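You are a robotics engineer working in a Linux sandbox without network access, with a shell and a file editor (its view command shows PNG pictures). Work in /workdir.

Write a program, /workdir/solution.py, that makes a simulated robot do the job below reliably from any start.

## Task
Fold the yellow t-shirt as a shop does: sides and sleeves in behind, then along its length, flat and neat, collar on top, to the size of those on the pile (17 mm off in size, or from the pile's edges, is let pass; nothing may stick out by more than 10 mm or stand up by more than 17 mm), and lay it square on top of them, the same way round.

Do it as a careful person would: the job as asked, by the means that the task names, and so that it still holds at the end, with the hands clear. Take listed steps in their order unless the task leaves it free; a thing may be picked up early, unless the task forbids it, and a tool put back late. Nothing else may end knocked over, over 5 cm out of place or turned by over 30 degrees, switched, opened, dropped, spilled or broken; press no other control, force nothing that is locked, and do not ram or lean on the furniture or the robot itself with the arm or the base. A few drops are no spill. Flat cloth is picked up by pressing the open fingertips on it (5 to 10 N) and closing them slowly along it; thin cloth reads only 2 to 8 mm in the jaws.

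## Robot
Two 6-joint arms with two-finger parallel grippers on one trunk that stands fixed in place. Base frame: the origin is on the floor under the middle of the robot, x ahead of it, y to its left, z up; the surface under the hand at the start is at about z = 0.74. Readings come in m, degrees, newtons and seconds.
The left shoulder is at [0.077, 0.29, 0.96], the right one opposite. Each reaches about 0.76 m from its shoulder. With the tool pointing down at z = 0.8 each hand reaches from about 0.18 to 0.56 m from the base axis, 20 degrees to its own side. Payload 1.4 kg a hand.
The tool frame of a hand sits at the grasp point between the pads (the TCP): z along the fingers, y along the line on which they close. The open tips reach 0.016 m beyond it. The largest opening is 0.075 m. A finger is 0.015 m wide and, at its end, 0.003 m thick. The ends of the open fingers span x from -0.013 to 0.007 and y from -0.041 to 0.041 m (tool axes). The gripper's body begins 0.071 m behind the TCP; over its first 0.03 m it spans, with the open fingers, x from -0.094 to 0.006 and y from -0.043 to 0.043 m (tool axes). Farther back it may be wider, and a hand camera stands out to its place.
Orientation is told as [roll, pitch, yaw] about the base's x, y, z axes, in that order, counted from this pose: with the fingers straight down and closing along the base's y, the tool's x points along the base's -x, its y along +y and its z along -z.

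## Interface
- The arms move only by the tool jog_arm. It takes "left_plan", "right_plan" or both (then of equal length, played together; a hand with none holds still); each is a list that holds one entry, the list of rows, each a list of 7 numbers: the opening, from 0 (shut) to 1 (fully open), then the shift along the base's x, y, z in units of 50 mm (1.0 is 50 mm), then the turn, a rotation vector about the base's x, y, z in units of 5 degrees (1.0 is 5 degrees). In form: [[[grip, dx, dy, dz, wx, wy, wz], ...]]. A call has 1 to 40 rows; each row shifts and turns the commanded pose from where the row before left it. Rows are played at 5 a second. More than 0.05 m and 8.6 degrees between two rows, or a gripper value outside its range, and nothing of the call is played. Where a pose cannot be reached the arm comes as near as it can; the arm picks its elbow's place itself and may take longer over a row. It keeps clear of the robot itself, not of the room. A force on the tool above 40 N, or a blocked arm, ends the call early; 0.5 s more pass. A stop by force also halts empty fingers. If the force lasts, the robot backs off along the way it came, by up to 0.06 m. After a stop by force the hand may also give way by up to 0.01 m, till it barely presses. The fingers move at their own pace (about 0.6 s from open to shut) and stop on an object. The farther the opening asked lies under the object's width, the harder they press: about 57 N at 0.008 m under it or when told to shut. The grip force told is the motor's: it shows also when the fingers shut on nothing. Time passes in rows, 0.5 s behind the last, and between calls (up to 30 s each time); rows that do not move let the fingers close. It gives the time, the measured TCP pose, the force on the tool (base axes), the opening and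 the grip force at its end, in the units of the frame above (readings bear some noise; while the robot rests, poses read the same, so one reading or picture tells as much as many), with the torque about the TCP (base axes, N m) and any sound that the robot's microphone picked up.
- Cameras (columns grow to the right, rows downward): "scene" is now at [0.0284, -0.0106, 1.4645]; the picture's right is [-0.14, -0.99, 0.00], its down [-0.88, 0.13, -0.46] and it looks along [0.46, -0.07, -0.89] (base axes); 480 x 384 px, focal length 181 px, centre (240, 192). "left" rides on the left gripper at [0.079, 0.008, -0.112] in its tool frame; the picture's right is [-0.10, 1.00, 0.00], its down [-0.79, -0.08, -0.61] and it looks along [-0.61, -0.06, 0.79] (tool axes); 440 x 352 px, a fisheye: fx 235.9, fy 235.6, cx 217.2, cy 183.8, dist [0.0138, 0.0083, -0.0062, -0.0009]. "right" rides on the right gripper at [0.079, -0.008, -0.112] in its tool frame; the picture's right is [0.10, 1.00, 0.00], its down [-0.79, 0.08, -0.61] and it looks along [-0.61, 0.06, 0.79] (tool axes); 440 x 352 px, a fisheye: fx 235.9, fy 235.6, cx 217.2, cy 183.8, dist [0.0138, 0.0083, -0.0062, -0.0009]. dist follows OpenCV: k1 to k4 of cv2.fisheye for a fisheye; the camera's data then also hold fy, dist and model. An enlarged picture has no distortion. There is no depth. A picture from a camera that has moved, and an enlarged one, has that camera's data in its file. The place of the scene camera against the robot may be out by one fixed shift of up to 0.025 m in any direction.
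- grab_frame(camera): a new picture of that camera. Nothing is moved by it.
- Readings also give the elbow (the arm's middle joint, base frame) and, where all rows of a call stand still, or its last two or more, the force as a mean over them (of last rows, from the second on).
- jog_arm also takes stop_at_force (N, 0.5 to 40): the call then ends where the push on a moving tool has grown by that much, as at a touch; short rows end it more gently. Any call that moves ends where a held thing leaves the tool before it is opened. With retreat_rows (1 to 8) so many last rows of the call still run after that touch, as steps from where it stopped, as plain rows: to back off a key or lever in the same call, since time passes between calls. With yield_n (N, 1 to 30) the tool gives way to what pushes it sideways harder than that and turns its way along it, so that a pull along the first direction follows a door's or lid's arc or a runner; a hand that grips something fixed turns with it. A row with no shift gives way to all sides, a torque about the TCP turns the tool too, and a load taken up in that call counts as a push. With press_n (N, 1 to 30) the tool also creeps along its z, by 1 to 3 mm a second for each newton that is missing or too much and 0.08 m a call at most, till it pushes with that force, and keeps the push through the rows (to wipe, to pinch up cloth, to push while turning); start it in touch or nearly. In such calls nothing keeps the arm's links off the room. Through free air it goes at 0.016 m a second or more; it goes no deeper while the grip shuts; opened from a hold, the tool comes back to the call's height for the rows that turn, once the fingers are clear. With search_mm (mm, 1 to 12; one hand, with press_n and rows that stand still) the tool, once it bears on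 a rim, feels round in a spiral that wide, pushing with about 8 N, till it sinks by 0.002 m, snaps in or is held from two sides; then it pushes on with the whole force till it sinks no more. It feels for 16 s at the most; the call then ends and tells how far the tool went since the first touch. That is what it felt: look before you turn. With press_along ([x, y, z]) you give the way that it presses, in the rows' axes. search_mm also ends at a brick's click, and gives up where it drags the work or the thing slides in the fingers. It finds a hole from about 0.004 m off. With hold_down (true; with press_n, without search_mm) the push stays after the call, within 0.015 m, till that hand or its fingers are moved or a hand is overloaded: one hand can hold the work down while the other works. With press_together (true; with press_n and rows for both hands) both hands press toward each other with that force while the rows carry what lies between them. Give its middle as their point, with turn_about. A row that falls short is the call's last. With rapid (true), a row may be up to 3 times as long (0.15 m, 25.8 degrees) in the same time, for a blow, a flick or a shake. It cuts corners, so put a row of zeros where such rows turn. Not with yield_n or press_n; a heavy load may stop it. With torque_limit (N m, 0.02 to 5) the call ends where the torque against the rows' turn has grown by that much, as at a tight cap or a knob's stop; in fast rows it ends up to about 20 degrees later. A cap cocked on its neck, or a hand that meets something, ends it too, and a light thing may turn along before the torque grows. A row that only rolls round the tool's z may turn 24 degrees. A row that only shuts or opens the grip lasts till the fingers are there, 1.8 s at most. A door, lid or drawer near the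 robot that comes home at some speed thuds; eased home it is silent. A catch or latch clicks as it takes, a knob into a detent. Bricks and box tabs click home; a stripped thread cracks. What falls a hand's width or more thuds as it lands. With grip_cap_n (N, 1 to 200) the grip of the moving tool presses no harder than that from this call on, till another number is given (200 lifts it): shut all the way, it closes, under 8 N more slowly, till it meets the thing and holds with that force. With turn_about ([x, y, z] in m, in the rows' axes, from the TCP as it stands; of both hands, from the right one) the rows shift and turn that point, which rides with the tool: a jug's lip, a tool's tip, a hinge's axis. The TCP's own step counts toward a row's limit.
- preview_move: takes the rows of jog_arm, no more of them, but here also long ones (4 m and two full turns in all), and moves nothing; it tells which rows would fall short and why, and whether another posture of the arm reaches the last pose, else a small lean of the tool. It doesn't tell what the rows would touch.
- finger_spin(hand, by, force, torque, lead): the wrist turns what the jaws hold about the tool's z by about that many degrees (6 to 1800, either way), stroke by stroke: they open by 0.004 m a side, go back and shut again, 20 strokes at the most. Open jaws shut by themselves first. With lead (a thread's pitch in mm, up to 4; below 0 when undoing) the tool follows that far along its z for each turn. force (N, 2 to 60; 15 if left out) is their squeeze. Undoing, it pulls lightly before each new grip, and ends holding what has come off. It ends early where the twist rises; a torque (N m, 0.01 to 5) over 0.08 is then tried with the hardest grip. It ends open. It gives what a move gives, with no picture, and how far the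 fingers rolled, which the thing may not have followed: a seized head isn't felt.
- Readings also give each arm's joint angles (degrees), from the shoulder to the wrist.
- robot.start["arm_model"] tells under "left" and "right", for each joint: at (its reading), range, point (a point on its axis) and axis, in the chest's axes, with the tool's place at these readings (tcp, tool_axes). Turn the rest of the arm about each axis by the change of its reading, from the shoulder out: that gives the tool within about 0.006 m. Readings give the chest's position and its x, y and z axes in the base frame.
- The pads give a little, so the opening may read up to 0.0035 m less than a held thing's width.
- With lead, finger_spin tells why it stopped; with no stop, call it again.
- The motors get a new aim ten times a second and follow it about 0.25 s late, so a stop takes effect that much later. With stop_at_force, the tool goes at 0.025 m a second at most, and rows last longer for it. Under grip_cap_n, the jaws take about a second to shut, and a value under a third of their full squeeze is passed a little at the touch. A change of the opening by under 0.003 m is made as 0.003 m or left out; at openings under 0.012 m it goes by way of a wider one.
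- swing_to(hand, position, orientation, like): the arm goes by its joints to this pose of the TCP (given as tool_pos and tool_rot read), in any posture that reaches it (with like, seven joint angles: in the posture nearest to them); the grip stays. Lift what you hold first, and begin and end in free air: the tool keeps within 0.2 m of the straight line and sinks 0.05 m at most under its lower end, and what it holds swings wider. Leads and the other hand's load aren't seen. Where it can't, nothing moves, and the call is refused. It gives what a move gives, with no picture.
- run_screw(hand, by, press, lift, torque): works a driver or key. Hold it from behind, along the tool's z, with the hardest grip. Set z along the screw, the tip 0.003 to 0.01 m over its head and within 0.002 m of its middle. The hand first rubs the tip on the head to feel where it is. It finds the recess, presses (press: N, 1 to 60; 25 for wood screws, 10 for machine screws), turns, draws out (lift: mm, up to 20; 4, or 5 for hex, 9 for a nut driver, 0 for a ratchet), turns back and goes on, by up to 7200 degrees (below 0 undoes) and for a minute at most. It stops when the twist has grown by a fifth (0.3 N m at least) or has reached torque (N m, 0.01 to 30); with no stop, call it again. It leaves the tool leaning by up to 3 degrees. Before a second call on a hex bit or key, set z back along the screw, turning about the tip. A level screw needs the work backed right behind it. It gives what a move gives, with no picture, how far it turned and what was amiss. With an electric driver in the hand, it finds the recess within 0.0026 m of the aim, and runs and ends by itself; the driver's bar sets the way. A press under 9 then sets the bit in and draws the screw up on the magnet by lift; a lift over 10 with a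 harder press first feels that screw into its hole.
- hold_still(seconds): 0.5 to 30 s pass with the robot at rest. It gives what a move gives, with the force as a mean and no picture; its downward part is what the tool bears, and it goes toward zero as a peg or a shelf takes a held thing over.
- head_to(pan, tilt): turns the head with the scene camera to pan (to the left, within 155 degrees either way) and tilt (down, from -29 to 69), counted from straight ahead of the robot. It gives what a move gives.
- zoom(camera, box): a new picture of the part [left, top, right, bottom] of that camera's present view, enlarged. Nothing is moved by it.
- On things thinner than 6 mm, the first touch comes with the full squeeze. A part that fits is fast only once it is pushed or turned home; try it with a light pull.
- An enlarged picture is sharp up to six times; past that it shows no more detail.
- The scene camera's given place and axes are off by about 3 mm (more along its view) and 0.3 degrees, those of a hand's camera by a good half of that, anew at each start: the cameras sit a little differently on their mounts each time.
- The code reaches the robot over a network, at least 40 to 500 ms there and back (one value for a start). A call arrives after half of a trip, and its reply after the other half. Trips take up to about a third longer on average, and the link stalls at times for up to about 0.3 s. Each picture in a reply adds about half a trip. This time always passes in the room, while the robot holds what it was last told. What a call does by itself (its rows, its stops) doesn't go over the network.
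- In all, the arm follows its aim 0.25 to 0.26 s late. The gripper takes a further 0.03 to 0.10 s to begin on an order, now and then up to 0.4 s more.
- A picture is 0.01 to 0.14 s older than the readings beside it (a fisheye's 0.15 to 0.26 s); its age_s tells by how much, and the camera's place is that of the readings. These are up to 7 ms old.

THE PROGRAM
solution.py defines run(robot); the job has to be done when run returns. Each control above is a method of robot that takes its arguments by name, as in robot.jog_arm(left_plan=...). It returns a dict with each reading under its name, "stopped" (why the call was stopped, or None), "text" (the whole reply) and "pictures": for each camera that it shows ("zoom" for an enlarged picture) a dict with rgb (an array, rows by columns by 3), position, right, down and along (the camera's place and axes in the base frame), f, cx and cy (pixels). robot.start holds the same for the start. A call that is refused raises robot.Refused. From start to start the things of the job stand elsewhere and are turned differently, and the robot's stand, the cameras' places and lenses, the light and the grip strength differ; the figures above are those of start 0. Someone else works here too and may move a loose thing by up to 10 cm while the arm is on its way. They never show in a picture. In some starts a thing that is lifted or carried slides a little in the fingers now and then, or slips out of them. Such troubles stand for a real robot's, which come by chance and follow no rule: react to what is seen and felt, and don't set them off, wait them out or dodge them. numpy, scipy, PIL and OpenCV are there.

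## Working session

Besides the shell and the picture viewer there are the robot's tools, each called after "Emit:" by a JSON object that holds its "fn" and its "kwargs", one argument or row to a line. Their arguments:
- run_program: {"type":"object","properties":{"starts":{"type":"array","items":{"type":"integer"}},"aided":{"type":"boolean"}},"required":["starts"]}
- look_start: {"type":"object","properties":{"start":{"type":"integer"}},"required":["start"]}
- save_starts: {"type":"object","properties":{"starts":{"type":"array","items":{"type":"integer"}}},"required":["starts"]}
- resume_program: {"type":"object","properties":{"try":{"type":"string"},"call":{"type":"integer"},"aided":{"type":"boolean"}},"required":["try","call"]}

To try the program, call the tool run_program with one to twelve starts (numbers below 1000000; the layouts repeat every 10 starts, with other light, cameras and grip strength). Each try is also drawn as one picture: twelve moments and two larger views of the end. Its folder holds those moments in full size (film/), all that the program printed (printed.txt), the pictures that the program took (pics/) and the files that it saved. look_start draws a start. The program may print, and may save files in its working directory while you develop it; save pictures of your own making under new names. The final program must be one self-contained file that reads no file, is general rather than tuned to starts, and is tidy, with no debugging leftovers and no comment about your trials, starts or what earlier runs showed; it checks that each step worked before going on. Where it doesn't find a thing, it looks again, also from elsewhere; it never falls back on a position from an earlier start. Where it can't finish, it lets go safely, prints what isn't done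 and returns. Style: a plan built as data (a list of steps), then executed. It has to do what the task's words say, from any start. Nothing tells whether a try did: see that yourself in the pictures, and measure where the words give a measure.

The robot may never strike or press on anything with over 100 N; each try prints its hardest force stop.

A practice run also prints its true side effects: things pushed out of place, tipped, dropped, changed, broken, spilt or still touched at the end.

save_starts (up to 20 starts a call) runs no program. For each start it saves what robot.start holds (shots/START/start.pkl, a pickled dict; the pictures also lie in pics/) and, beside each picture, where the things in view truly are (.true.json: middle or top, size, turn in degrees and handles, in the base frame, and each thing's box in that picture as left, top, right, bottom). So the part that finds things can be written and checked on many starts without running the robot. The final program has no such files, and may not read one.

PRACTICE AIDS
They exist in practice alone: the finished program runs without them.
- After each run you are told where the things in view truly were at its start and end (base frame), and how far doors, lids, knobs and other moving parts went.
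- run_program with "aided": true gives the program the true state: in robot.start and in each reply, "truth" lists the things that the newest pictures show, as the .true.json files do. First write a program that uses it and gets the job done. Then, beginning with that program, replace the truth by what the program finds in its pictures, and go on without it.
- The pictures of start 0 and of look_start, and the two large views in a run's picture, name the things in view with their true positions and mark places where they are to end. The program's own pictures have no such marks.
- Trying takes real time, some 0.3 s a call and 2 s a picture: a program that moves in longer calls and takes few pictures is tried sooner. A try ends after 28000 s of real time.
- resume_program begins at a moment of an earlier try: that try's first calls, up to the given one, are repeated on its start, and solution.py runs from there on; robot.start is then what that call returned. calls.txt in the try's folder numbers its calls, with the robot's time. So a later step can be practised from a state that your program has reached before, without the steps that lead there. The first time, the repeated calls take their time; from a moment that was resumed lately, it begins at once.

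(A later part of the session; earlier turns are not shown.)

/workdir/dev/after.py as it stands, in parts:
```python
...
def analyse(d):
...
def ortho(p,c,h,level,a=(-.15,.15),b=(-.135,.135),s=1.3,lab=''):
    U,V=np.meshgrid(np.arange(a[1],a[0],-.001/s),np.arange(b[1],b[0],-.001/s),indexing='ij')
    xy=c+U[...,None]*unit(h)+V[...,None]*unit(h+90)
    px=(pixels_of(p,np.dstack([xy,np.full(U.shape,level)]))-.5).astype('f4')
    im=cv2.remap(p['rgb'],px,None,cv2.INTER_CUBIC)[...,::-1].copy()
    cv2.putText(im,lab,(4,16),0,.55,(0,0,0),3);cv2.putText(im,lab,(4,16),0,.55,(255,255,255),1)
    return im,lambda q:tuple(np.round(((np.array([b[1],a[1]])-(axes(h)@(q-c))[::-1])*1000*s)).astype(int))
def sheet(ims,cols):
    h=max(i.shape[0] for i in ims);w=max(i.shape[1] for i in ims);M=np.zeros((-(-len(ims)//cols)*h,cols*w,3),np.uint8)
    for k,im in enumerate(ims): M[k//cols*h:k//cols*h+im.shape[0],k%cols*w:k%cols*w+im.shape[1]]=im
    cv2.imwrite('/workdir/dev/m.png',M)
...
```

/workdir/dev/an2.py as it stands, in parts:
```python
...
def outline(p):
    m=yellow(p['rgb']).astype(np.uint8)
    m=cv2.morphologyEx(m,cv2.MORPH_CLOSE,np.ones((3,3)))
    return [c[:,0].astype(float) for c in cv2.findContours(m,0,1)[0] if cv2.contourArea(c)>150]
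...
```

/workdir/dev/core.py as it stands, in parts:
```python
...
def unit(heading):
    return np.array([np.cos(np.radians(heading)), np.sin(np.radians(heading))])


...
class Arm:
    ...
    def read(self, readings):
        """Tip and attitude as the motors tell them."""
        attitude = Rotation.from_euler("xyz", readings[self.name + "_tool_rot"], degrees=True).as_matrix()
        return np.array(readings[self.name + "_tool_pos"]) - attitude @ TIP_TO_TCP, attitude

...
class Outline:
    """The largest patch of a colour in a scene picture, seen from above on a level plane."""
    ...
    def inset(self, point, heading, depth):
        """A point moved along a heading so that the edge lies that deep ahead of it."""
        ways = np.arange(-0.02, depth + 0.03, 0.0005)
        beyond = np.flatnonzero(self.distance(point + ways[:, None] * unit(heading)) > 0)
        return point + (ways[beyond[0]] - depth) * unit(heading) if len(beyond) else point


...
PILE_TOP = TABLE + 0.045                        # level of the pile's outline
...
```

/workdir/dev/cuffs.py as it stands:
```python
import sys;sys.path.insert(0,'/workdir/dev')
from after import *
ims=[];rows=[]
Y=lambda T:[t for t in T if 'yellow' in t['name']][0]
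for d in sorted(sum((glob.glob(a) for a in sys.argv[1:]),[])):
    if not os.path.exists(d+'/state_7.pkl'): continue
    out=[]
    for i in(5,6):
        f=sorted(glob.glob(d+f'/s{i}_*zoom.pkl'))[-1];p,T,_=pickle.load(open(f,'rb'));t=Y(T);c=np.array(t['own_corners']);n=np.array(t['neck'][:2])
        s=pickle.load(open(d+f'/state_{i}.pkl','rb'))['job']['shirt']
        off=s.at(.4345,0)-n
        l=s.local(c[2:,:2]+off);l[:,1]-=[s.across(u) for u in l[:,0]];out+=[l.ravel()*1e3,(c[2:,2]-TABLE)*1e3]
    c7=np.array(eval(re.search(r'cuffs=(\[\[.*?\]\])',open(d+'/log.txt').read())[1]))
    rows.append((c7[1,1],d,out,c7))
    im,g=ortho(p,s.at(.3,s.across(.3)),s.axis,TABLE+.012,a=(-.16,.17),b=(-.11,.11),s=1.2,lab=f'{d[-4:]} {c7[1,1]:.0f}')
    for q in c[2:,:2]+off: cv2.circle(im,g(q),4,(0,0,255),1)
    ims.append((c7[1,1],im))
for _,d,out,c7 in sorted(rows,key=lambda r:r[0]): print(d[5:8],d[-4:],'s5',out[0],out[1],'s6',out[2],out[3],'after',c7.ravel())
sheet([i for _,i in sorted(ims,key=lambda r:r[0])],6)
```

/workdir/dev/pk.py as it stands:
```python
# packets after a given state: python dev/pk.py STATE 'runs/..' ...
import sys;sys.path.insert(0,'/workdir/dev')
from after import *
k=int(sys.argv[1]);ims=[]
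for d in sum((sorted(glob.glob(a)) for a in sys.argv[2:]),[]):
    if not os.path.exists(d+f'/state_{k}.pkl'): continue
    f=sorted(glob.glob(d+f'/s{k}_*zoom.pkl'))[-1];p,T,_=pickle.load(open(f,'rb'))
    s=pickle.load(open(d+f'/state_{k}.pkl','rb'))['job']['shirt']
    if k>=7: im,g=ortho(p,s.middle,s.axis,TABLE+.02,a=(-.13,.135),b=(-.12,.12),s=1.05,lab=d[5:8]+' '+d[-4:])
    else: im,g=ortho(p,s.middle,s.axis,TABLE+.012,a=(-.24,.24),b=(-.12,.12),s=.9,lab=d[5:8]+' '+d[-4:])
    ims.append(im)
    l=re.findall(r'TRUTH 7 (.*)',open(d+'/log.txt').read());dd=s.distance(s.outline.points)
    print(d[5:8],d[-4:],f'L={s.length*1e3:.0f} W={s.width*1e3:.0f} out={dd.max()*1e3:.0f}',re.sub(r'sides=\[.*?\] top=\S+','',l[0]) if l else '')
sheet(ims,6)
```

```bash
cd /workdir; python dev/cuffs.py 'runs/059*'; cp dev/m.png dev/m5.png; python dev/pk.py 7 'runs/059*'; cp dev/m.png dev/m7.png; for d in runs/059*; do echo -n "${d: -4} "; awk '/^## 3/,/^== state 5/' $d/log.txt | grep -E "pinch.* l p" | sed 's/.*op=//' | tr '\n' ' '; grep "TRUTH 13" $d/log.txt | sed 's/.*lateral/lat/' | cut -c1-220; done; grep -E "PRINT|FAULT|IGNORED|STOP" runs/059*/log.txt; python dev/after.py laid 'runs/059*'
```

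```text
059 1246 s5 [354.  -6. 346.  48.] [15. 26.] s6 [357.  -7. 349.  46.] [16. 26.] after [ 45.  17.  24. -23.]
059 1240 s5 [358.  -5. 339.  50.] [13. 29.] s6 [360.  -6. 341.  48.] [15. 28.] after [ 46.  11.  10. -23.]
059 1241 s5 [345. -11. 364.   2.] [19. 28.] s6 [352. -16. 372.  -4.] [19. 28.] after [ 31.  19.  27. -21.]
059 1243 s5 [356.  -8. 363.  -2.] [14. 23.] s6 [358. -10. 365.  -4.] [14. 22.] after [ 42.  -1.  42. -20.]
059 1258 s5 [355.  -9. 356.   6.] [12. 23.] s6 [356. -11. 357.   6.] [12. 24.] after [ 27.  16.   1. -14.]
059 1245 s5 [347. -15. 343.  19.] [15. 29.] s6 [348. -17. 343.  16.] [16. 28.] after [ 30.  20.   5. -11.]
059 1252 s5 [345. -11. 349.   7.] [15. 26.] s6 [347. -16. 350.   3.] [15. 25.] after [ 29.  28.  14. -11.]
059 1242 s5 [348. -10. 346.  11.] [15. 24.] s6 [347. -12. 345.   9.] [16. 24.] after [27. 16. 34.  0.]
059 1248 s5 [358. -10. 357.  -5.] [19. 27.] s6 [359. -12. 358.  -6.] [19. 28.] after [53. 18.  6.  1.]
059 1244 s5 [352.  -0. 365.   4.] [16. 30.] s6 [354.  -1. 366.   4.] [16. 30.] after [38. -1. 49. 12.]
059 1247 s5 [354. -13. 364.  -9.] [15. 24.] s6 [357. -14. 366.  -9.] [14. 24.] after [40. 38. -1. 16.]
059 1249 s5 [357.   6. 360.  -2.] [16. 28.] s6 [361.   5. 363.  -3.] [15. 28.] after [34. -6. 34. 16.]
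059 1240 L=222 W=175 out=13 hemspread=35 neck-hem lateral=-1 along=24  cuffs=[[45.9, 10.6], [10.2, -22.7]] neck=[106.    0.2] hem=[82.  3.] top=0.776
059 1241 L=217 W=177 out=19 hemspread=60 neck-hem lateral=-5 along=17  cuffs=[[30.6, 18.8], [26.9, -21.1]] neck=[104.6  -5.3] hem=[87.9 -9.6] top=0.774
059 1242 L=227 W=174 out=7 hemspread=36 neck-hem lateral=0 along=24  cuffs=[[27.0, 16.0], [34.0, 0.0]] neck=[101.   3.] hem=[77.  3.] top=0.779
059 1243 L=224 W=177 out=8 hemspread=19 neck-hem lateral=-3 along=36  cuffs=[[41.7, -1.3], [41.9, -20.3]] neck=[111.5  -7.3] hem=[75.2 -3.2] top=0.774
059 1244 L=223 W=174 out=13 hemspread=21 neck-hem lateral=13 along=17  cuffs=[[37.8, -0.8], [48.6, 11.5]] neck=[103.2 -12.1] hem=[84.8 -1.4] top=0.778
059 1245 L=220 W=174 out=12 hemspread=30 neck-hem lateral=0 along=13  cuffs=[[30.3, 20.0], [4.7, -10.7]] neck=[102.5   2.4] hem=[89.   3.1] top=0.777
059 1246 L=218 W=174 out=18 hemspread=26 neck-hem lateral=1 along=25  cuffs=[[44.6, 16.7], [23.7, -23.4]] neck=[107.7  -4.2] hem=[83.3 -1.1] top=0.774
059 1247 L=215 W=180 out=17 hemspread=24 neck-hem lateral=-0 along=17  cuffs=[[40.0, 37.9], [-1.2, 16.2]] neck=[103.6  -1.6] hem=[87.   1.3] top=0.783
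059 1248 L=224 W=171 out=13 hemspread=30 neck-hem lateral=0 along=19  cuffs=[[53.0, 18.4], [6.0, 0.7]] neck=[105.3   2.7] hem=[86.9  5.6] top=0.778
059 1249 L=227 W=177 out=9 hemspread=32 neck-hem lateral=2 along=35  cuffs=[[34.3, -6.5], [34.1, 16.5]] neck=[111.3  -8.5] hem=[76.4 -5.1] top=0.778
059 1252 L=222 W=177 out=6 hemspread=22 neck-hem lateral=-11 along=37  cuffs=[[28.8, 27.5], [14.3, -10.7]] neck=[105.7   7.5] hem=[ 71.5 -10.8] top=0.778
059 1258 L=217 W=173 out=8 hemspread=32 neck-hem lateral=-21 along=9  cuffs=[[27.3, 16.4], [0.8, -14.3]] neck=[103.2  12.8] hem=[88.4 -5. ] top=0.783
1240 3.2 gf=57 3.0 gf=57 lat=5 along=17 sides=[198. 164. 199. 173.] top=0.821 green=[ 470. -423.] h=19 blue=[18, 6] yellow=[-7, -3] box=[[-107, 75], [-99, -89], [100, -84], [90, 89]] hem=[[86, 25], [84, -12]] neck=[102, 1] top=0.821
1241 2.7 gf=47 3.1 gf=54 lat=-6 along=10 sides=[199. 171. 197. 181.] top=0.822 green=[ 440. -371.] h=10 blue=[16, 10] yellow=[-3, -1] box=[[-106, 79], [-100, -92], [97, -87], [93, 93]] hem=[[93, 24], [90, -40]] neck=[102, -3] top=0.822
1242 3.0 gf=57 3.0 gf=57 lat=10 along=26 sides=[201. 168. 199. 185.] top=0.821 green=[ 486. -447.] h=24 blue=[20, 2] yellow=[-4, -2] box=[[-103, 80], [-99, -88], [99, -94], [97, 90]] hem=[[81, 22], [81, -19]] neck=[107, -8] top=0.821
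1243 2.7 gf=58 3.5 gf=22 lat=2 along=24 sides=[163. 208. 177. 202.] top=0.821 green=[ 442. -354.] h=-13 blue=[22, 1] yellow=[9, -1] box=[[-93, -85], [115, -83], [110, 94], [-92, 78]] hem=[[94, 10], [92, -13]] neck=[117, -5] top=0.821
1244 2.6 gf=58 3.2 gf=58 lat=8 along=11 sides=[166. 202. 189. 193.] top=0.823 green=[ 466. -393.] h=-10 blue=[16, -1] yellow=[-2, 0] box=[[-106, -83], [95, -91], [91, 98], [-101, 83]] hem=[[93, 16], [91, -13]] neck=[102, -7] top=0.823
1245 2.5 gf=51 3.2 gf=39 lat=-3 along=11 sides=[200. 164. 201. 180.] top=0.823 green=[ 414. -373.] h=3 blue=[20, 5] yellow=[2, -2] box=[[-100, 75], [-94, -88], [107, -90], [99, 90]] hem=[[100, 20], [96, -16]] neck=[109, 3] top=0.823
1246 2.5 gf=48 3.1 gf=55 lat=2 along=15 sides=[164. 204. 182. 199.] top=0.819 green=[ 506. -376.] h=-4 blue=[12, -2] yellow=[-12, -4] box=[[-112, -90], [92, -88], [84, 94], [-114, 74]] hem=[[81, 15], [80, -16]] neck=[95, -3] top=0.819
1247 2.7 gf=55 2.7 gf=55 lat=1 along=10 sides=[165. 198. 188. 189.] top=0.825 green=[ 465. -430.] h=-29 blue=[9, 6] yellow=[-6, -2] box=[[-107, -88], [91, -95], [82, 93], [-107, 77]] hem=[[90, 10], [87, -19]] neck=[98, -6] top=0.825
1248 2.6 gf=48 2.6 gf=43 lat=5 along=10 sides=[200. 165. 193. 185.] top=0.824 green=[ 407. -437.] h=-2 blue=[20, 1] yellow=[-4, -2] box=[[-113, 75], [-96, -89], [97, -91], [87, 94]] hem=[[91, 28], [90, -8]] neck=[101, 5] top=0.824
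1249 2.6 gf=53 3.0 gf=53 lat=0 along=21 sides=[196. 168. 210. 183.] top=0.824 green=[ 508. -445.] h=23 blue=[21, 4] yellow=[10, -2] box=[[-85, 83], [-94, -85], [116, -87], [110, 96]] hem=[[97, 11], [95, -29]] neck=[118, -10] top=0.824
1252 3.1 gf=57 3.1 gf=56 lat=-16 along=35 sides=[201. 171. 208. 181.] top=0.822 green=[ 495. -435.] h=21 blue=[15, 6] yellow=[-8, -3] box=[[-108, 81], [-105, -90], [102, -88], [92, 93]] hem=[[72, -1], [75, -27]] neck=[106, 8] top=0.822
1258 3.0 gf=50 3.0 gf=56 lat=-13 along=9 sides=[165. 202. 179. 192.] top=0.824 green=[ 414. -438.] h=-5 blue=[15, 0] yellow=[-7, -3] box=[[-106, -90], [97, -85], [83, 94], [-108, 76]] hem=[[92, 15], [85, -22]] neck=[100, 8] top=0.824
059 1240 edges n/f/r/l [-3. -5. -4. -1.] LW [221. 185.] seat [-5. -2.  0.] before LW [225. 182. 220.] at [311.  14.   2.]
059 1241 edges n/f/r/l [ 3. -8.  2.  3.] LW [214. 182.] seat [-3.  0.  2.] before LW [226. 181. 218.] at [296.   7.  -3.]
059 1242 edges n/f/r/l [ -6. -11.  -7.  -0.] LW [218. 188.] seat [-6. -2. -1.] before LW [231. 182. 228.] at [309.   0.  -2.]
059 1243 edges n/f/r/l [ 2. -6. -3.  1.] LW [215. 185.] seat [-3. -2. -0.] before LW [229. 184. 223.] at [300.   6.   0.]
059 1244 edges n/f/r/l [-2. -9. -3.  3.] LW [216. 187.] seat [-3. -1.  0.] before LW [221. 184. 223.] at [303.   3.   1.]
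059 1245 edges n/f/r/l [  2. -11.  -3.   2.] LW [210. 187.] seat [-0. -1.  1.] before LW [220. 183. 218.] at [309.  17.   0.]
059 1246 edges n/f/r/l [ -3. -10.  -2.   2.] LW [215. 185.] seat [-10.  -3.   2.] before LW [222. 187. 215.] at [311.  14.   3.]
059 1247 edges n/f/r/l [ 2. -5. -9.  5.] LW [215. 197.] seat [-4. -2.  1.] before LW [220. 194. 215.] at [298.   4.   1.]
059 1248 edges n/f/r/l [-12. -14.  -1.   2.] LW [220. 185.] seat [-12.  -0.   1.] before LW [231. 180. 224.] at [313.  11.   1.]
059 1249 edges n/f/r/l [ 3. -7. -5.  7.] LW [213. 195.] seat [-3. -1.  1.] before LW [225. 185. 223.] at [298.   6.  -1.]
059 1252 edges n/f/r/l [-3. -4. -1. -0.] LW [221. 183.] seat [-3. -2.  1.] before LW [226. 182. 222.] at [310.  21.   2.]
059 1258 edges n/f/r/l [ -1. -11.   0.   1.] LW [211. 182.] seat [-4. -1.  2.] before LW [221. 179. 218.] at [302.  18.   2.]
[ -1.5  -8.4  -3.    2.  216.  186.8  -4.6  -1.3   0.8 224.9 183.7 220.6 305.1  10.1   0.5]
[4.2 3.2 2.9 2.2 3.5 4.4 3.2 0.8 0.8 3.8 3.7 3.7 5.8 6.4 1.8]
```

View /workdir/dev/m.png

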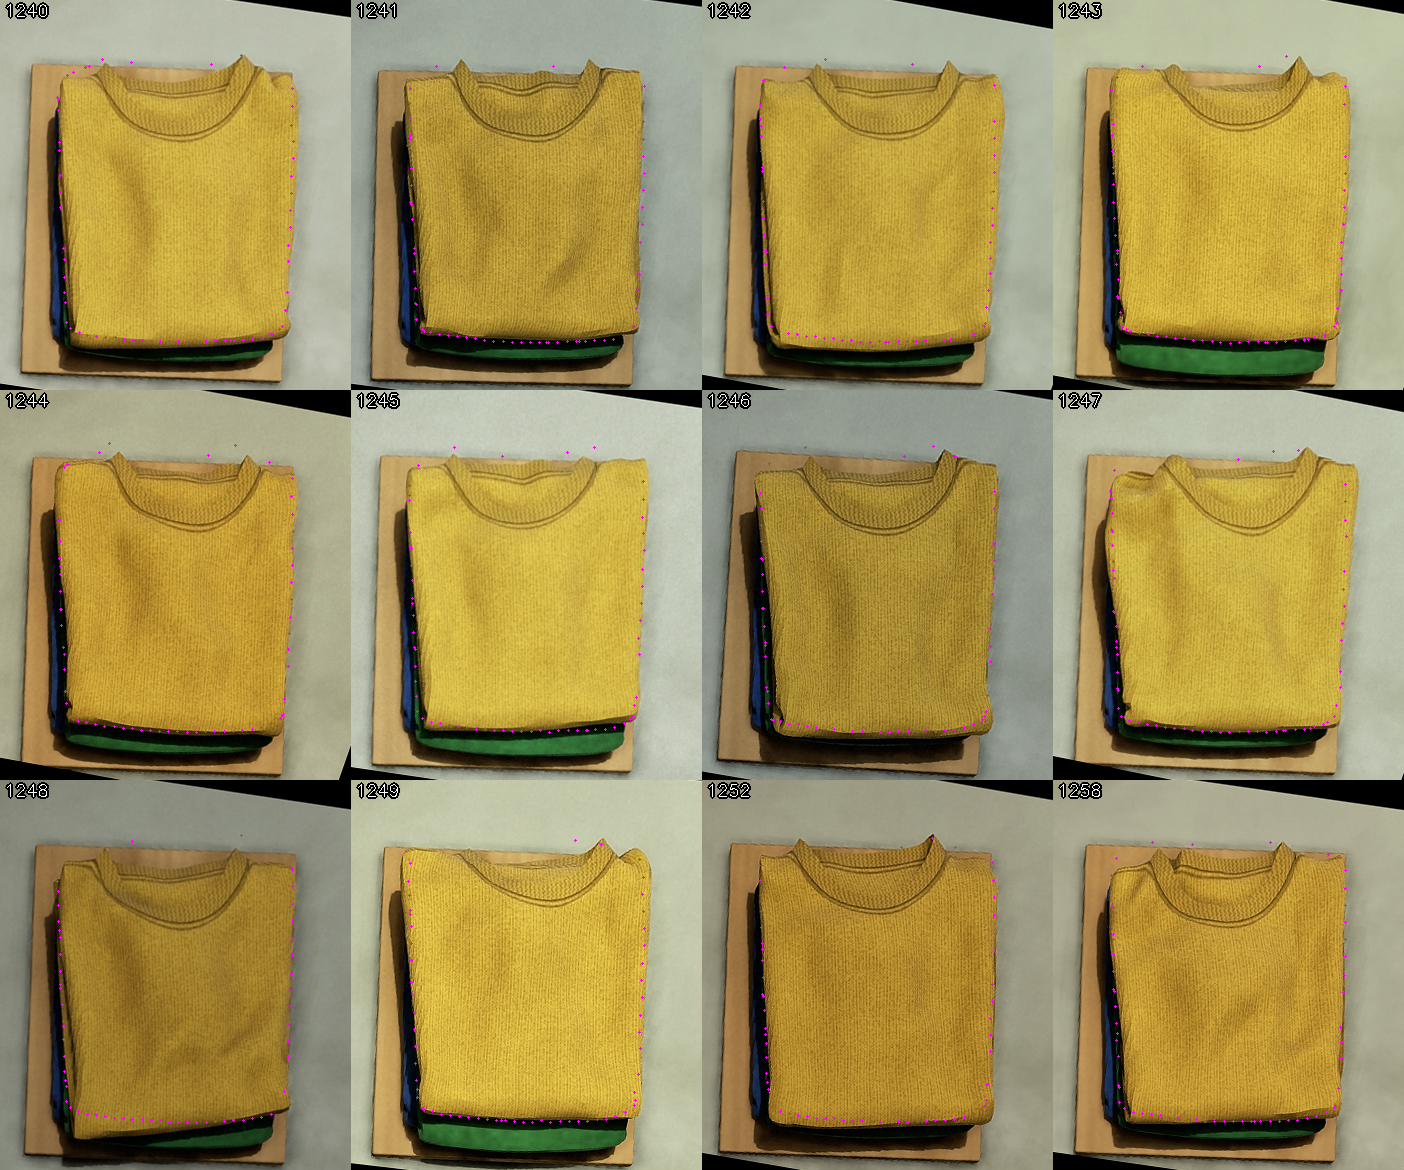

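View /workdir/dev/m5.png

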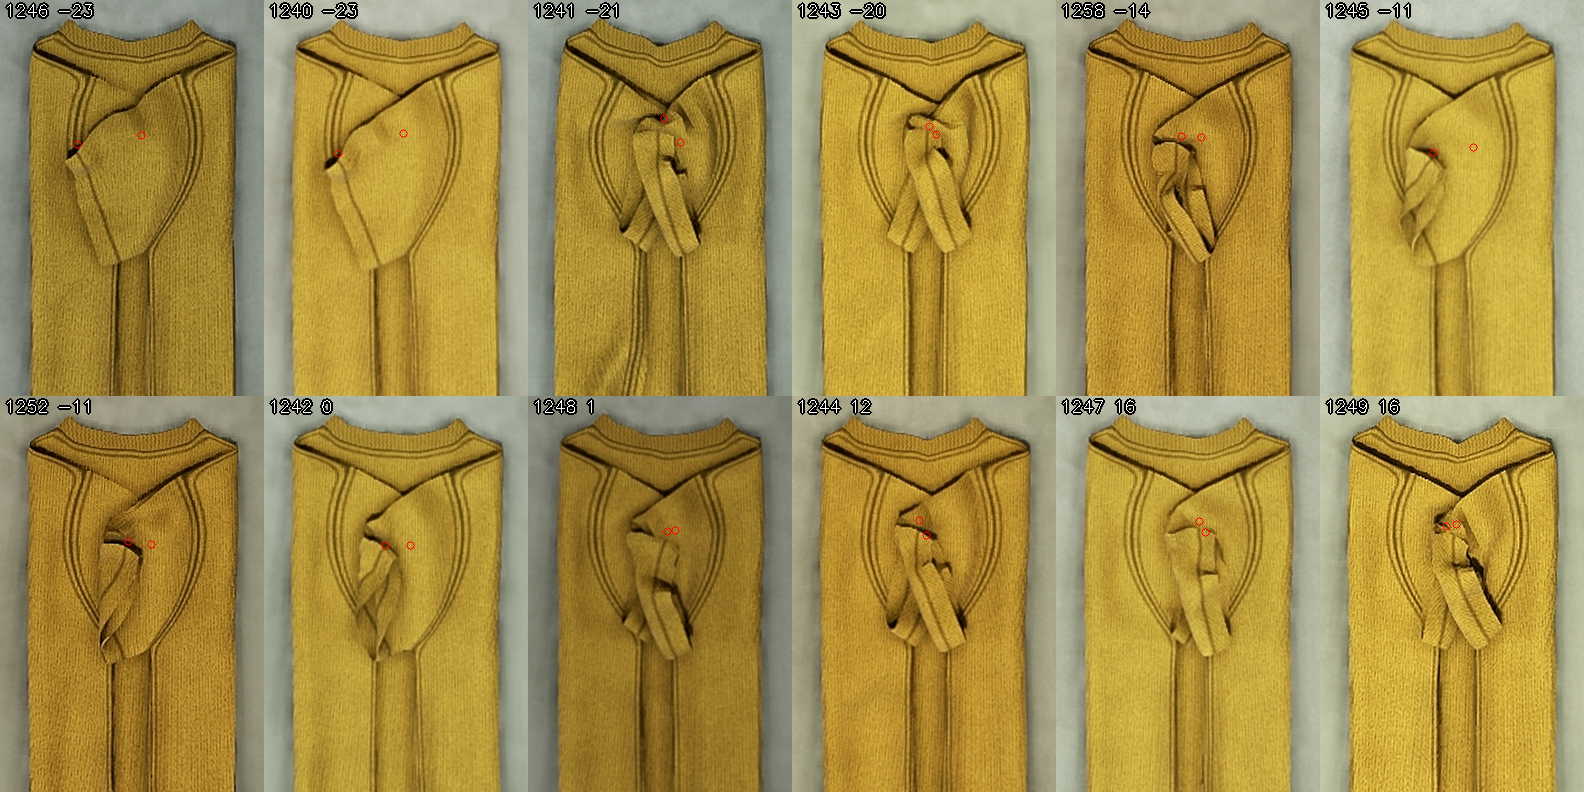

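```bash
cd /workdir; cp -r dev/parts dev/parts_059; cp dev/core.py dev/final_059.py; cat > dev/along.py <<'E'
import sys,re,glob,numpy as np
np.set_printoptions(precision=1,suppress=True,linewidth=200)
R=[]
for d in sorted(sum((glob.glob(a) for a in sys.argv[1:]),[])):
    t=open(d+'/log.txt').read()
    if 'TRUTH 12' not in t: continue
    g=lambda l,k:np.array(eval(re.search(k+r'=(\[\[.*?\]\]|\[.*?\])',l)[1]),float)
    T=re.findall(r'TRUE (.*)',t);l=re.findall(r'TRUTH 12 (.*)',t)[0]
    b0=g(T[0],'blue')[0];b=g(l,'blue')[0];bm=g(T[-2],'blue')[0];box=g(l,'box');near=np.sort(box[:,0])[:2].mean()-3;far=g(l,r' neck')[0]+13
    c=(near+far)/2;F=re.findall(r'lay_on_pil.*err=\[(.*?)\].*op=(\S+)',t)
    row=[b0,bm-b0,b-b0,near+111,far-111,c,c-b/2,c-b,c-(b-b0),far-near,float(re.search(r'top=(\S+)',l)[1])*1e3-791];R.append(row)
    print(d[5:8],d[-4:],np.array(row),[f[1] for f in F[:2]],[round(float(f[0].split()[2])) for f in F[:2]])
R=np.array(R);print('blue0 slid@drift slid near far c-green c-mid c-blue c-green0 L top');print(R.mean(0),R.std(0),sep='\n');print(np.corrcoef(R[:,2],R[:,8])[0,1])
E
python dev/along.py 'runs/05[5679]*'
```

```text
055 1180 [ 13.    6.    6.    5.5   4.    4.8  -4.8 -14.2  -1.2 220.5  34. ] ['7.0', '6.7'] [2, 0]
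055 1181 [ 12.    3.    3.    0.5  -3.   -1.2  -8.8 -16.2  -4.2 218.5  32. ] ['7.0', '5.3'] [2, 1]
055 1182 [ 13.    2.    2.   -5.5  -8.   -6.8 -14.2 -21.8  -8.8 219.5  33. ] ['7.0', '7.4'] [3, 1]
055 1183 [ 12.   10.   10.   11.5  12.   11.8   0.8 -10.2   1.8 222.5  32. ] ['8.0', '7.1'] [-1, -2]
055 1184 [ 13.    3.    3.   -1.5  -2.   -1.8  -9.8 -17.8  -4.8 221.5  30. ] ['6.2', '6.8'] [2, 2]
055 1185 [ 13.    8.    8.    6.5   8.    7.2  -3.2 -13.8  -0.8 223.5  30. ] ['6.4', '7.6'] [2, 0]
055 1186 [ 13.    7.    7.   11.5   5.    8.2  -1.8 -11.8   1.2 215.5  33. ] ['4.8', '7.2'] [1, 0]
055 1187 [ 13.    6.    6.    1.    0.    0.5  -9.  -18.5  -5.5 221.   35. ] ['6.1', '7.6'] [1, 1]
055 1188 [ 13.    9.   10.   10.   10.   10.   -1.5 -13.    0.  222.   31. ] ['4.6', '4.8'] [0, 1]
055 1189 [ 12.    9.    9.    6.    8.    7.   -3.5 -14.   -2.  224.   33. ] ['5.9', '5.2'] [2, -1]
055 1191 [ 14.    0.    0.    2.5  -7.   -2.2  -9.2 -16.2  -2.2 212.5  31. ] ['5.5', '6.9'] [0, 0]
055 1196 [ 13.    0.    0.    7.5  -9.   -0.8  -7.2 -13.8  -0.8 205.5  36. ] ['3.9', '6.0'] [2, -1]
056 1200 [ 12.   10.   10.    5.   10.    7.5  -3.5 -14.5  -2.5 227.   32. ] ['6.1', '6.7'] [3, -1]
056 1201 [ 13.    7.    6.    4.    6.    5.   -4.5 -14.   -1.  224.   31. ] ['7.5', '7.2'] [1, 1]
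056 1202 [ 13.    6.    6.    2.5   4.    3.2  -6.2 -15.8  -2.8 223.5  32. ] ['6.7', '7.2'] [-1, 2]
056 1203 [ 13.  11.  11.  12.  16.  14.   2. -10.   3. 226.  31.] ['7.5', '7.0'] [1, 1]
056 1204 [ 13.   11.   11.   10.5  16.   13.2   1.2 -10.8   2.2 227.5  32. ] ['6.7', '6.7'] [2, 1]
056 1205 [ 13.    0.    0.  -15.   -3.   -9.  -15.5 -22.   -9.  234.   30. ] ['5.2', '5.8'] [0, -1]
056 1206 [ 13.    6.    6.    5.    6.    5.5  -4.  -13.5  -0.5 223.   31. ] ['7.5', '6.5'] [0, 0]
056 1207 [ 13.    4.    4.   -2.    0.   -1.   -9.5 -18.   -5.  224.   33. ] ['4.7', '7.2'] [0, -1]
056 1208 [ 14.    0.    0.   -8.5   2.   -3.2 -10.2 -17.2  -3.2 232.5  33. ] ['4.2', '7.2'] [0, 1]
056 1209 [ 13.   10.   10.   11.   14.   12.5   1.  -10.5   2.5 225.   29. ] ['7.0', '6.7'] [2, 1]
056 1211 [ 13.    8.    8.    6.    5.    5.5  -5.  -15.5  -2.5 221.   33. ] ['6.7', '6.3'] [1, 1]
056 1219 [ 12.    2.    2.    0.    5.    2.5  -4.5 -11.5   0.5 227.   32. ] ['6.7', '7.4'] [1, -2]
057 1220 [ 12.    6.    6.    1.   -2.   -0.5  -9.5 -18.5  -6.5 219.   31. ] ['6.3', '7.0'] [1, 0]
057 1221 [ 13.    0.    0.    7.    1.    4.   -2.5  -9.    4.  216.   35. ] ['6.7', '6.5'] [-1, -3]
057 1222 [ 13.    0.    0.   -4.   -2.   -3.   -9.5 -16.   -3.  224.   31. ] ['5.9', '7.3'] [2, 1]
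057 1223 [ 13.    9.    9.    8.5  10.    9.2  -1.8 -12.8   0.2 223.5  32. ] ['6.4', '6.7'] [1, 0]
057 1224 [ 12.    1.    1.   -5.5  -5.   -5.2 -11.8 -18.2  -6.2 222.5  31. ] ['7.2', '6.0'] [2, 1]
057 1225 [ 14.    7.    7.    7.    7.    7.   -3.5 -14.    0.  222.   29. ] ['6.6', '7.4'] [2, 1]
057 1226 [ 13.    4.    4.   -1.5  -1.   -1.2  -9.8 -18.2  -5.2 222.5  30. ] ['5.6', '7.6'] [-1, 0]
057 1227 [ 14.    8.    8.    8.   11.    9.5  -1.5 -12.5   1.5 225.   31. ] ['5.1', '7.7'] [0, 1]
057 1228 [ 12.   13.   13.    8.5  12.   10.2  -2.2 -14.8  -2.8 225.5  29. ] ['4.6', '8.0'] [0, 3]
057 1229 [ 13.   12.   12.   14.   17.   15.5   3.   -9.5   3.5 225.   29. ] ['7.8', '6.8'] [3, 0]
057 1231 [ 13.   10.   10.    8.    9.    8.5  -3.  -14.5  -1.5 223.   30. ] ['6.4', '6.7'] [-2, 1]
057 1236 [ 12.    0.    0.   -7.   -8.   -7.5 -13.5 -19.5  -7.5 221.   31. ] ['7.3', '7.3'] [-1, -1]
059 1240 [ 13.    6.    6.    5.    3.    4.   -5.5 -15.   -2.  220.   30. ] ['8.0', '6.2'] [2, -2]
059 1241 [ 13.    3.    3.    4.5   3.    3.8  -4.2 -12.2   0.8 220.5  31. ] ['7.1', '5.2'] [0, -1]
059 1242 [ 14.   8.   8.   6.   8.   7.  -4. -15.  -1. 224.  30.] ['6.7', '7.0'] [1, 0]
059 1243 [ 13.  13.  13.  16.  20.  18.   5.  -8.   5. 226.  30.] ['7.3', '7.7'] [1, 0]
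059 1244 [ 13.    6.    6.    4.5   4.    4.2  -5.2 -14.8  -1.8 221.5  32. ] ['7.2', '6.4'] [1, 0]
059 1245 [ 12.    9.    9.   11.   10.   10.5   0.  -10.5   1.5 221.   32. ] ['6.3', '7.3'] [0, -1]
059 1246 [ 13.    2.    2.   -4.5  -3.   -3.8 -11.2 -18.8  -5.8 223.5  28. ] ['7.3', '6.2'] [1, 0]
059 1247 [ 13.    4.    4.    1.5   1.    1.2  -7.2 -15.8  -2.8 221.5  34. ] ['6.7', '7.3'] [1, 3]
059 1248 [ 12.   10.   10.    2.5   1.    1.8  -9.2 -20.2  -8.2 220.5  32. ] ['5.9', '5.9'] [3, 2]
059 1249 [ 13.   11.   11.   18.5  19.   18.8   6.8  -5.2   7.8 222.5  33. ] ['6.9', '7.6'] [2, 1]
059 1252 [ 13.    5.    5.    1.5   7.    4.2  -4.8 -13.8  -0.8 227.5  31. ] ['6.8', '7.7'] [0, 1]
059 1258 [ 13.    4.    4.    1.5   2.    1.8  -6.8 -15.2  -2.2 222.5  33. ] ['6.7', '7.6'] [-2, 1]
blue0 slid@drift slid near far c-green c-mid c-blue c-green0 L top
[ 12.9   6.    6.    4.1   4.6   4.4  -5.1 -14.5  -1.6 222.5  31.5]
[0.6 3.9 3.9 6.5 7.1 6.5 4.8 3.5 3.6 4.4 1.7]
0.5100136467338537
```

View /workdir/runs/059_start1249/film.png

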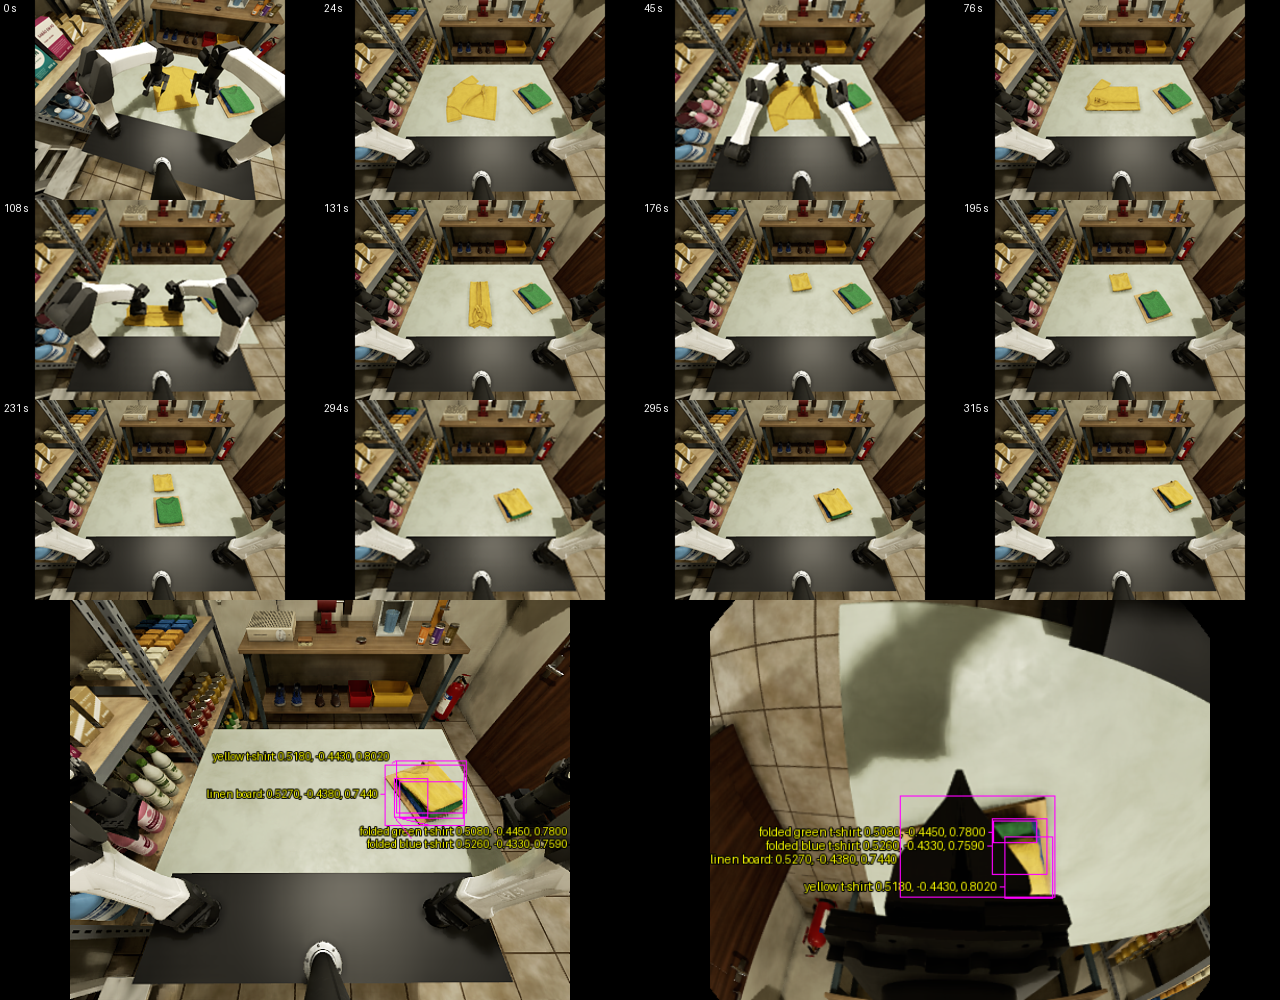

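```bash
cd /workdir; cat > dev/creep.py <<'E'
import sys;sys.path.insert(0,'/workdir/dev')
from after import *
R=[];ims=[]
for d in sorted(sum((glob.glob(a) for a in sys.argv[1:]),[])):
    t=open(d+'/log.txt').read()
    g=lambda l,k:np.array(eval(re.search(k+r'=(\[\[.*?\]\]|\[.*?\])',l)[1]),float)
    T=re.findall(r'TRUE (.*)',t);true=g(T[-2],'blue')[0]-g(T[0],'blue')[0]
    r=analyse(d);pile=r['pile'];pic=r['pics']['drift']
    now=Outline(pic,green,pile.middle-.2,pile.middle+.2,PILE_TOP,.001)
    out=[]
    for w in(0,.02,-.02):
        spot=pile.middle-(pile.length/2-.01)*unit(pile.axis)+w*unit(pile.axis+90)
        out.append((pile.outline.inset(spot,pile.axis+180,.01)-now.inset(spot,pile.axis+180,.01))@unit(pile.axis)*1e3)
    R.append([true,*out,now.area*1e4]);print(d[5:8],d[-4:],np.round(R[-1],1).tolist())
    im,f=ortho(pic,pile.middle,pile.axis,PILE_TOP,a=(-.16,-.02),b=(-.11,.11),s=1.0,lab=f'{d[-4:]} {true:.0f} {out[0]:.0f}')
    for q in now.points[::6]: cv2.circle(im,f(q),1,(255,0,255),-1)
    ims.append(im)
R=np.array(R);print((R[:,1:4]-R[:,:1]).mean(0).round(1).tolist(),(R[:,1:4]-R[:,:1]).std(0).round(1).tolist());sheet(ims,6)
E
python dev/creep.py 'runs/05[5679]*'
```

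```text
055 1180 [6.0, -32.0, -31.5, 5.0, 41.7]
055 1181 [3.0, -32.0, -31.0, -31.5, 34.4]
055 1182 [2.0, -32.0, -31.5, 2.5, 33.8]
055 1183 [10.0, -32.0, -31.0, 9.5, 66.0]
055 1184 [3.0, -32.5, -31.5, -31.0, 24.1]
055 1185 [8.0, -32.0, -31.0, -32.0, 53.3]
055 1186 [7.0, -31.5, -31.0, -31.5, 34.8]
055 1187 [6.0, -32.0, -31.0, -31.0, 36.9]
055 1188 [9.0, -32.5, -31.5, -31.5, 34.0]
055 1189 [9.0, -32.0, -31.5, 10.0, 42.5]
055 1191 [0.0, -32.5, -30.5, -31.5, 25.3]
055 1196 [0.0, -32.0, -31.0, -0.5, 22.7]
056 1200 [10.0, -32.0, -30.5, -32.0, 33.9]
056 1201 [7.0, 7.0, -31.0, 7.0, 51.1]
056 1202 [6.0, -32.0, -32.0, -31.5, 32.7]
056 1203 [11.0, -32.5, -31.5, 13.5, 63.9]
056 1204 [11.0, -32.0, -31.0, 10.5, 41.3]
056 1205 [0.0, -31.5, -31.0, 0.0, 26.8]
056 1206 [6.0, -31.5, -31.0, -31.0, 36.3]
056 1207 [4.0, -32.0, -31.0, -31.5, 25.8]
056 1208 [0.0, -32.0, -30.5, -1.5, 27.6]
056 1209 [10.0, -32.0, -31.5, 12.0, 66.8]
056 1211 [8.0, -32.0, -30.5, 7.5, 67.7]
056 1219 [2.0, -31.5, -31.0, 0.5, 47.7]
057 1220 [6.0, -32.0, -31.0, 6.5, 41.1]
057 1221 [0.0, -32.5, -31.0, 1.5, 38.3]
057 1222 [0.0, -32.5, -32.0, -32.0, 31.0]
057 1223 [9.0, -32.0, -31.0, 9.0, 48.5]
057 1224 [1.0, -32.5, -31.0, -0.5, 46.2]
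057 1225 [7.0, -32.0, -32.0, 10.0, 48.5]
057 1226 [4.0, -32.0, -31.5, -32.0, 28.3]
057 1227 [8.0, -31.5, -31.0, 8.5, 45.0]
057 1228 [13.0, -32.0, -31.0, 17.5, 54.2]
057 1229 [12.0, -32.0, -31.5, -31.5, 65.8]
057 1231 [10.0, -32.5, -31.5, 9.0, 49.0]
057 1236 [0.0, -32.5, -31.5, 0.0, 26.2]
059 1240 [6.0, -32.5, -31.5, 7.5, 34.3]
059 1241 [3.0, -31.5, -31.0, 3.0, 50.3]
059 1242 [8.0, -32.0, -31.0, 10.5, 40.6]
059 1243 [13.0, -32.5, -31.0, 16.5, 71.8]
059 1244 [6.0, -31.5, -31.0, 6.0, 56.1]
059 1245 [9.0, -32.5, -31.5, 11.5, 48.0]
059 1246 [2.0, -31.5, -31.5, -31.0, 23.2]
059 1247 [4.0, -32.5, -31.5, 2.5, 52.2]
059 1248 [10.0, -32.0, -31.0, 11.0, 38.1]
059 1249 [11.0, -32.0, -31.5, 15.5, 82.8]
059 1252 [5.0, -32.5, -31.0, 5.0, 29.6]
059 1258 [4.0, -32.0, -31.5, -31.5, 31.1]
[-37.3, -37.2, -11.8] [6.7, 3.9, 17.8]
```

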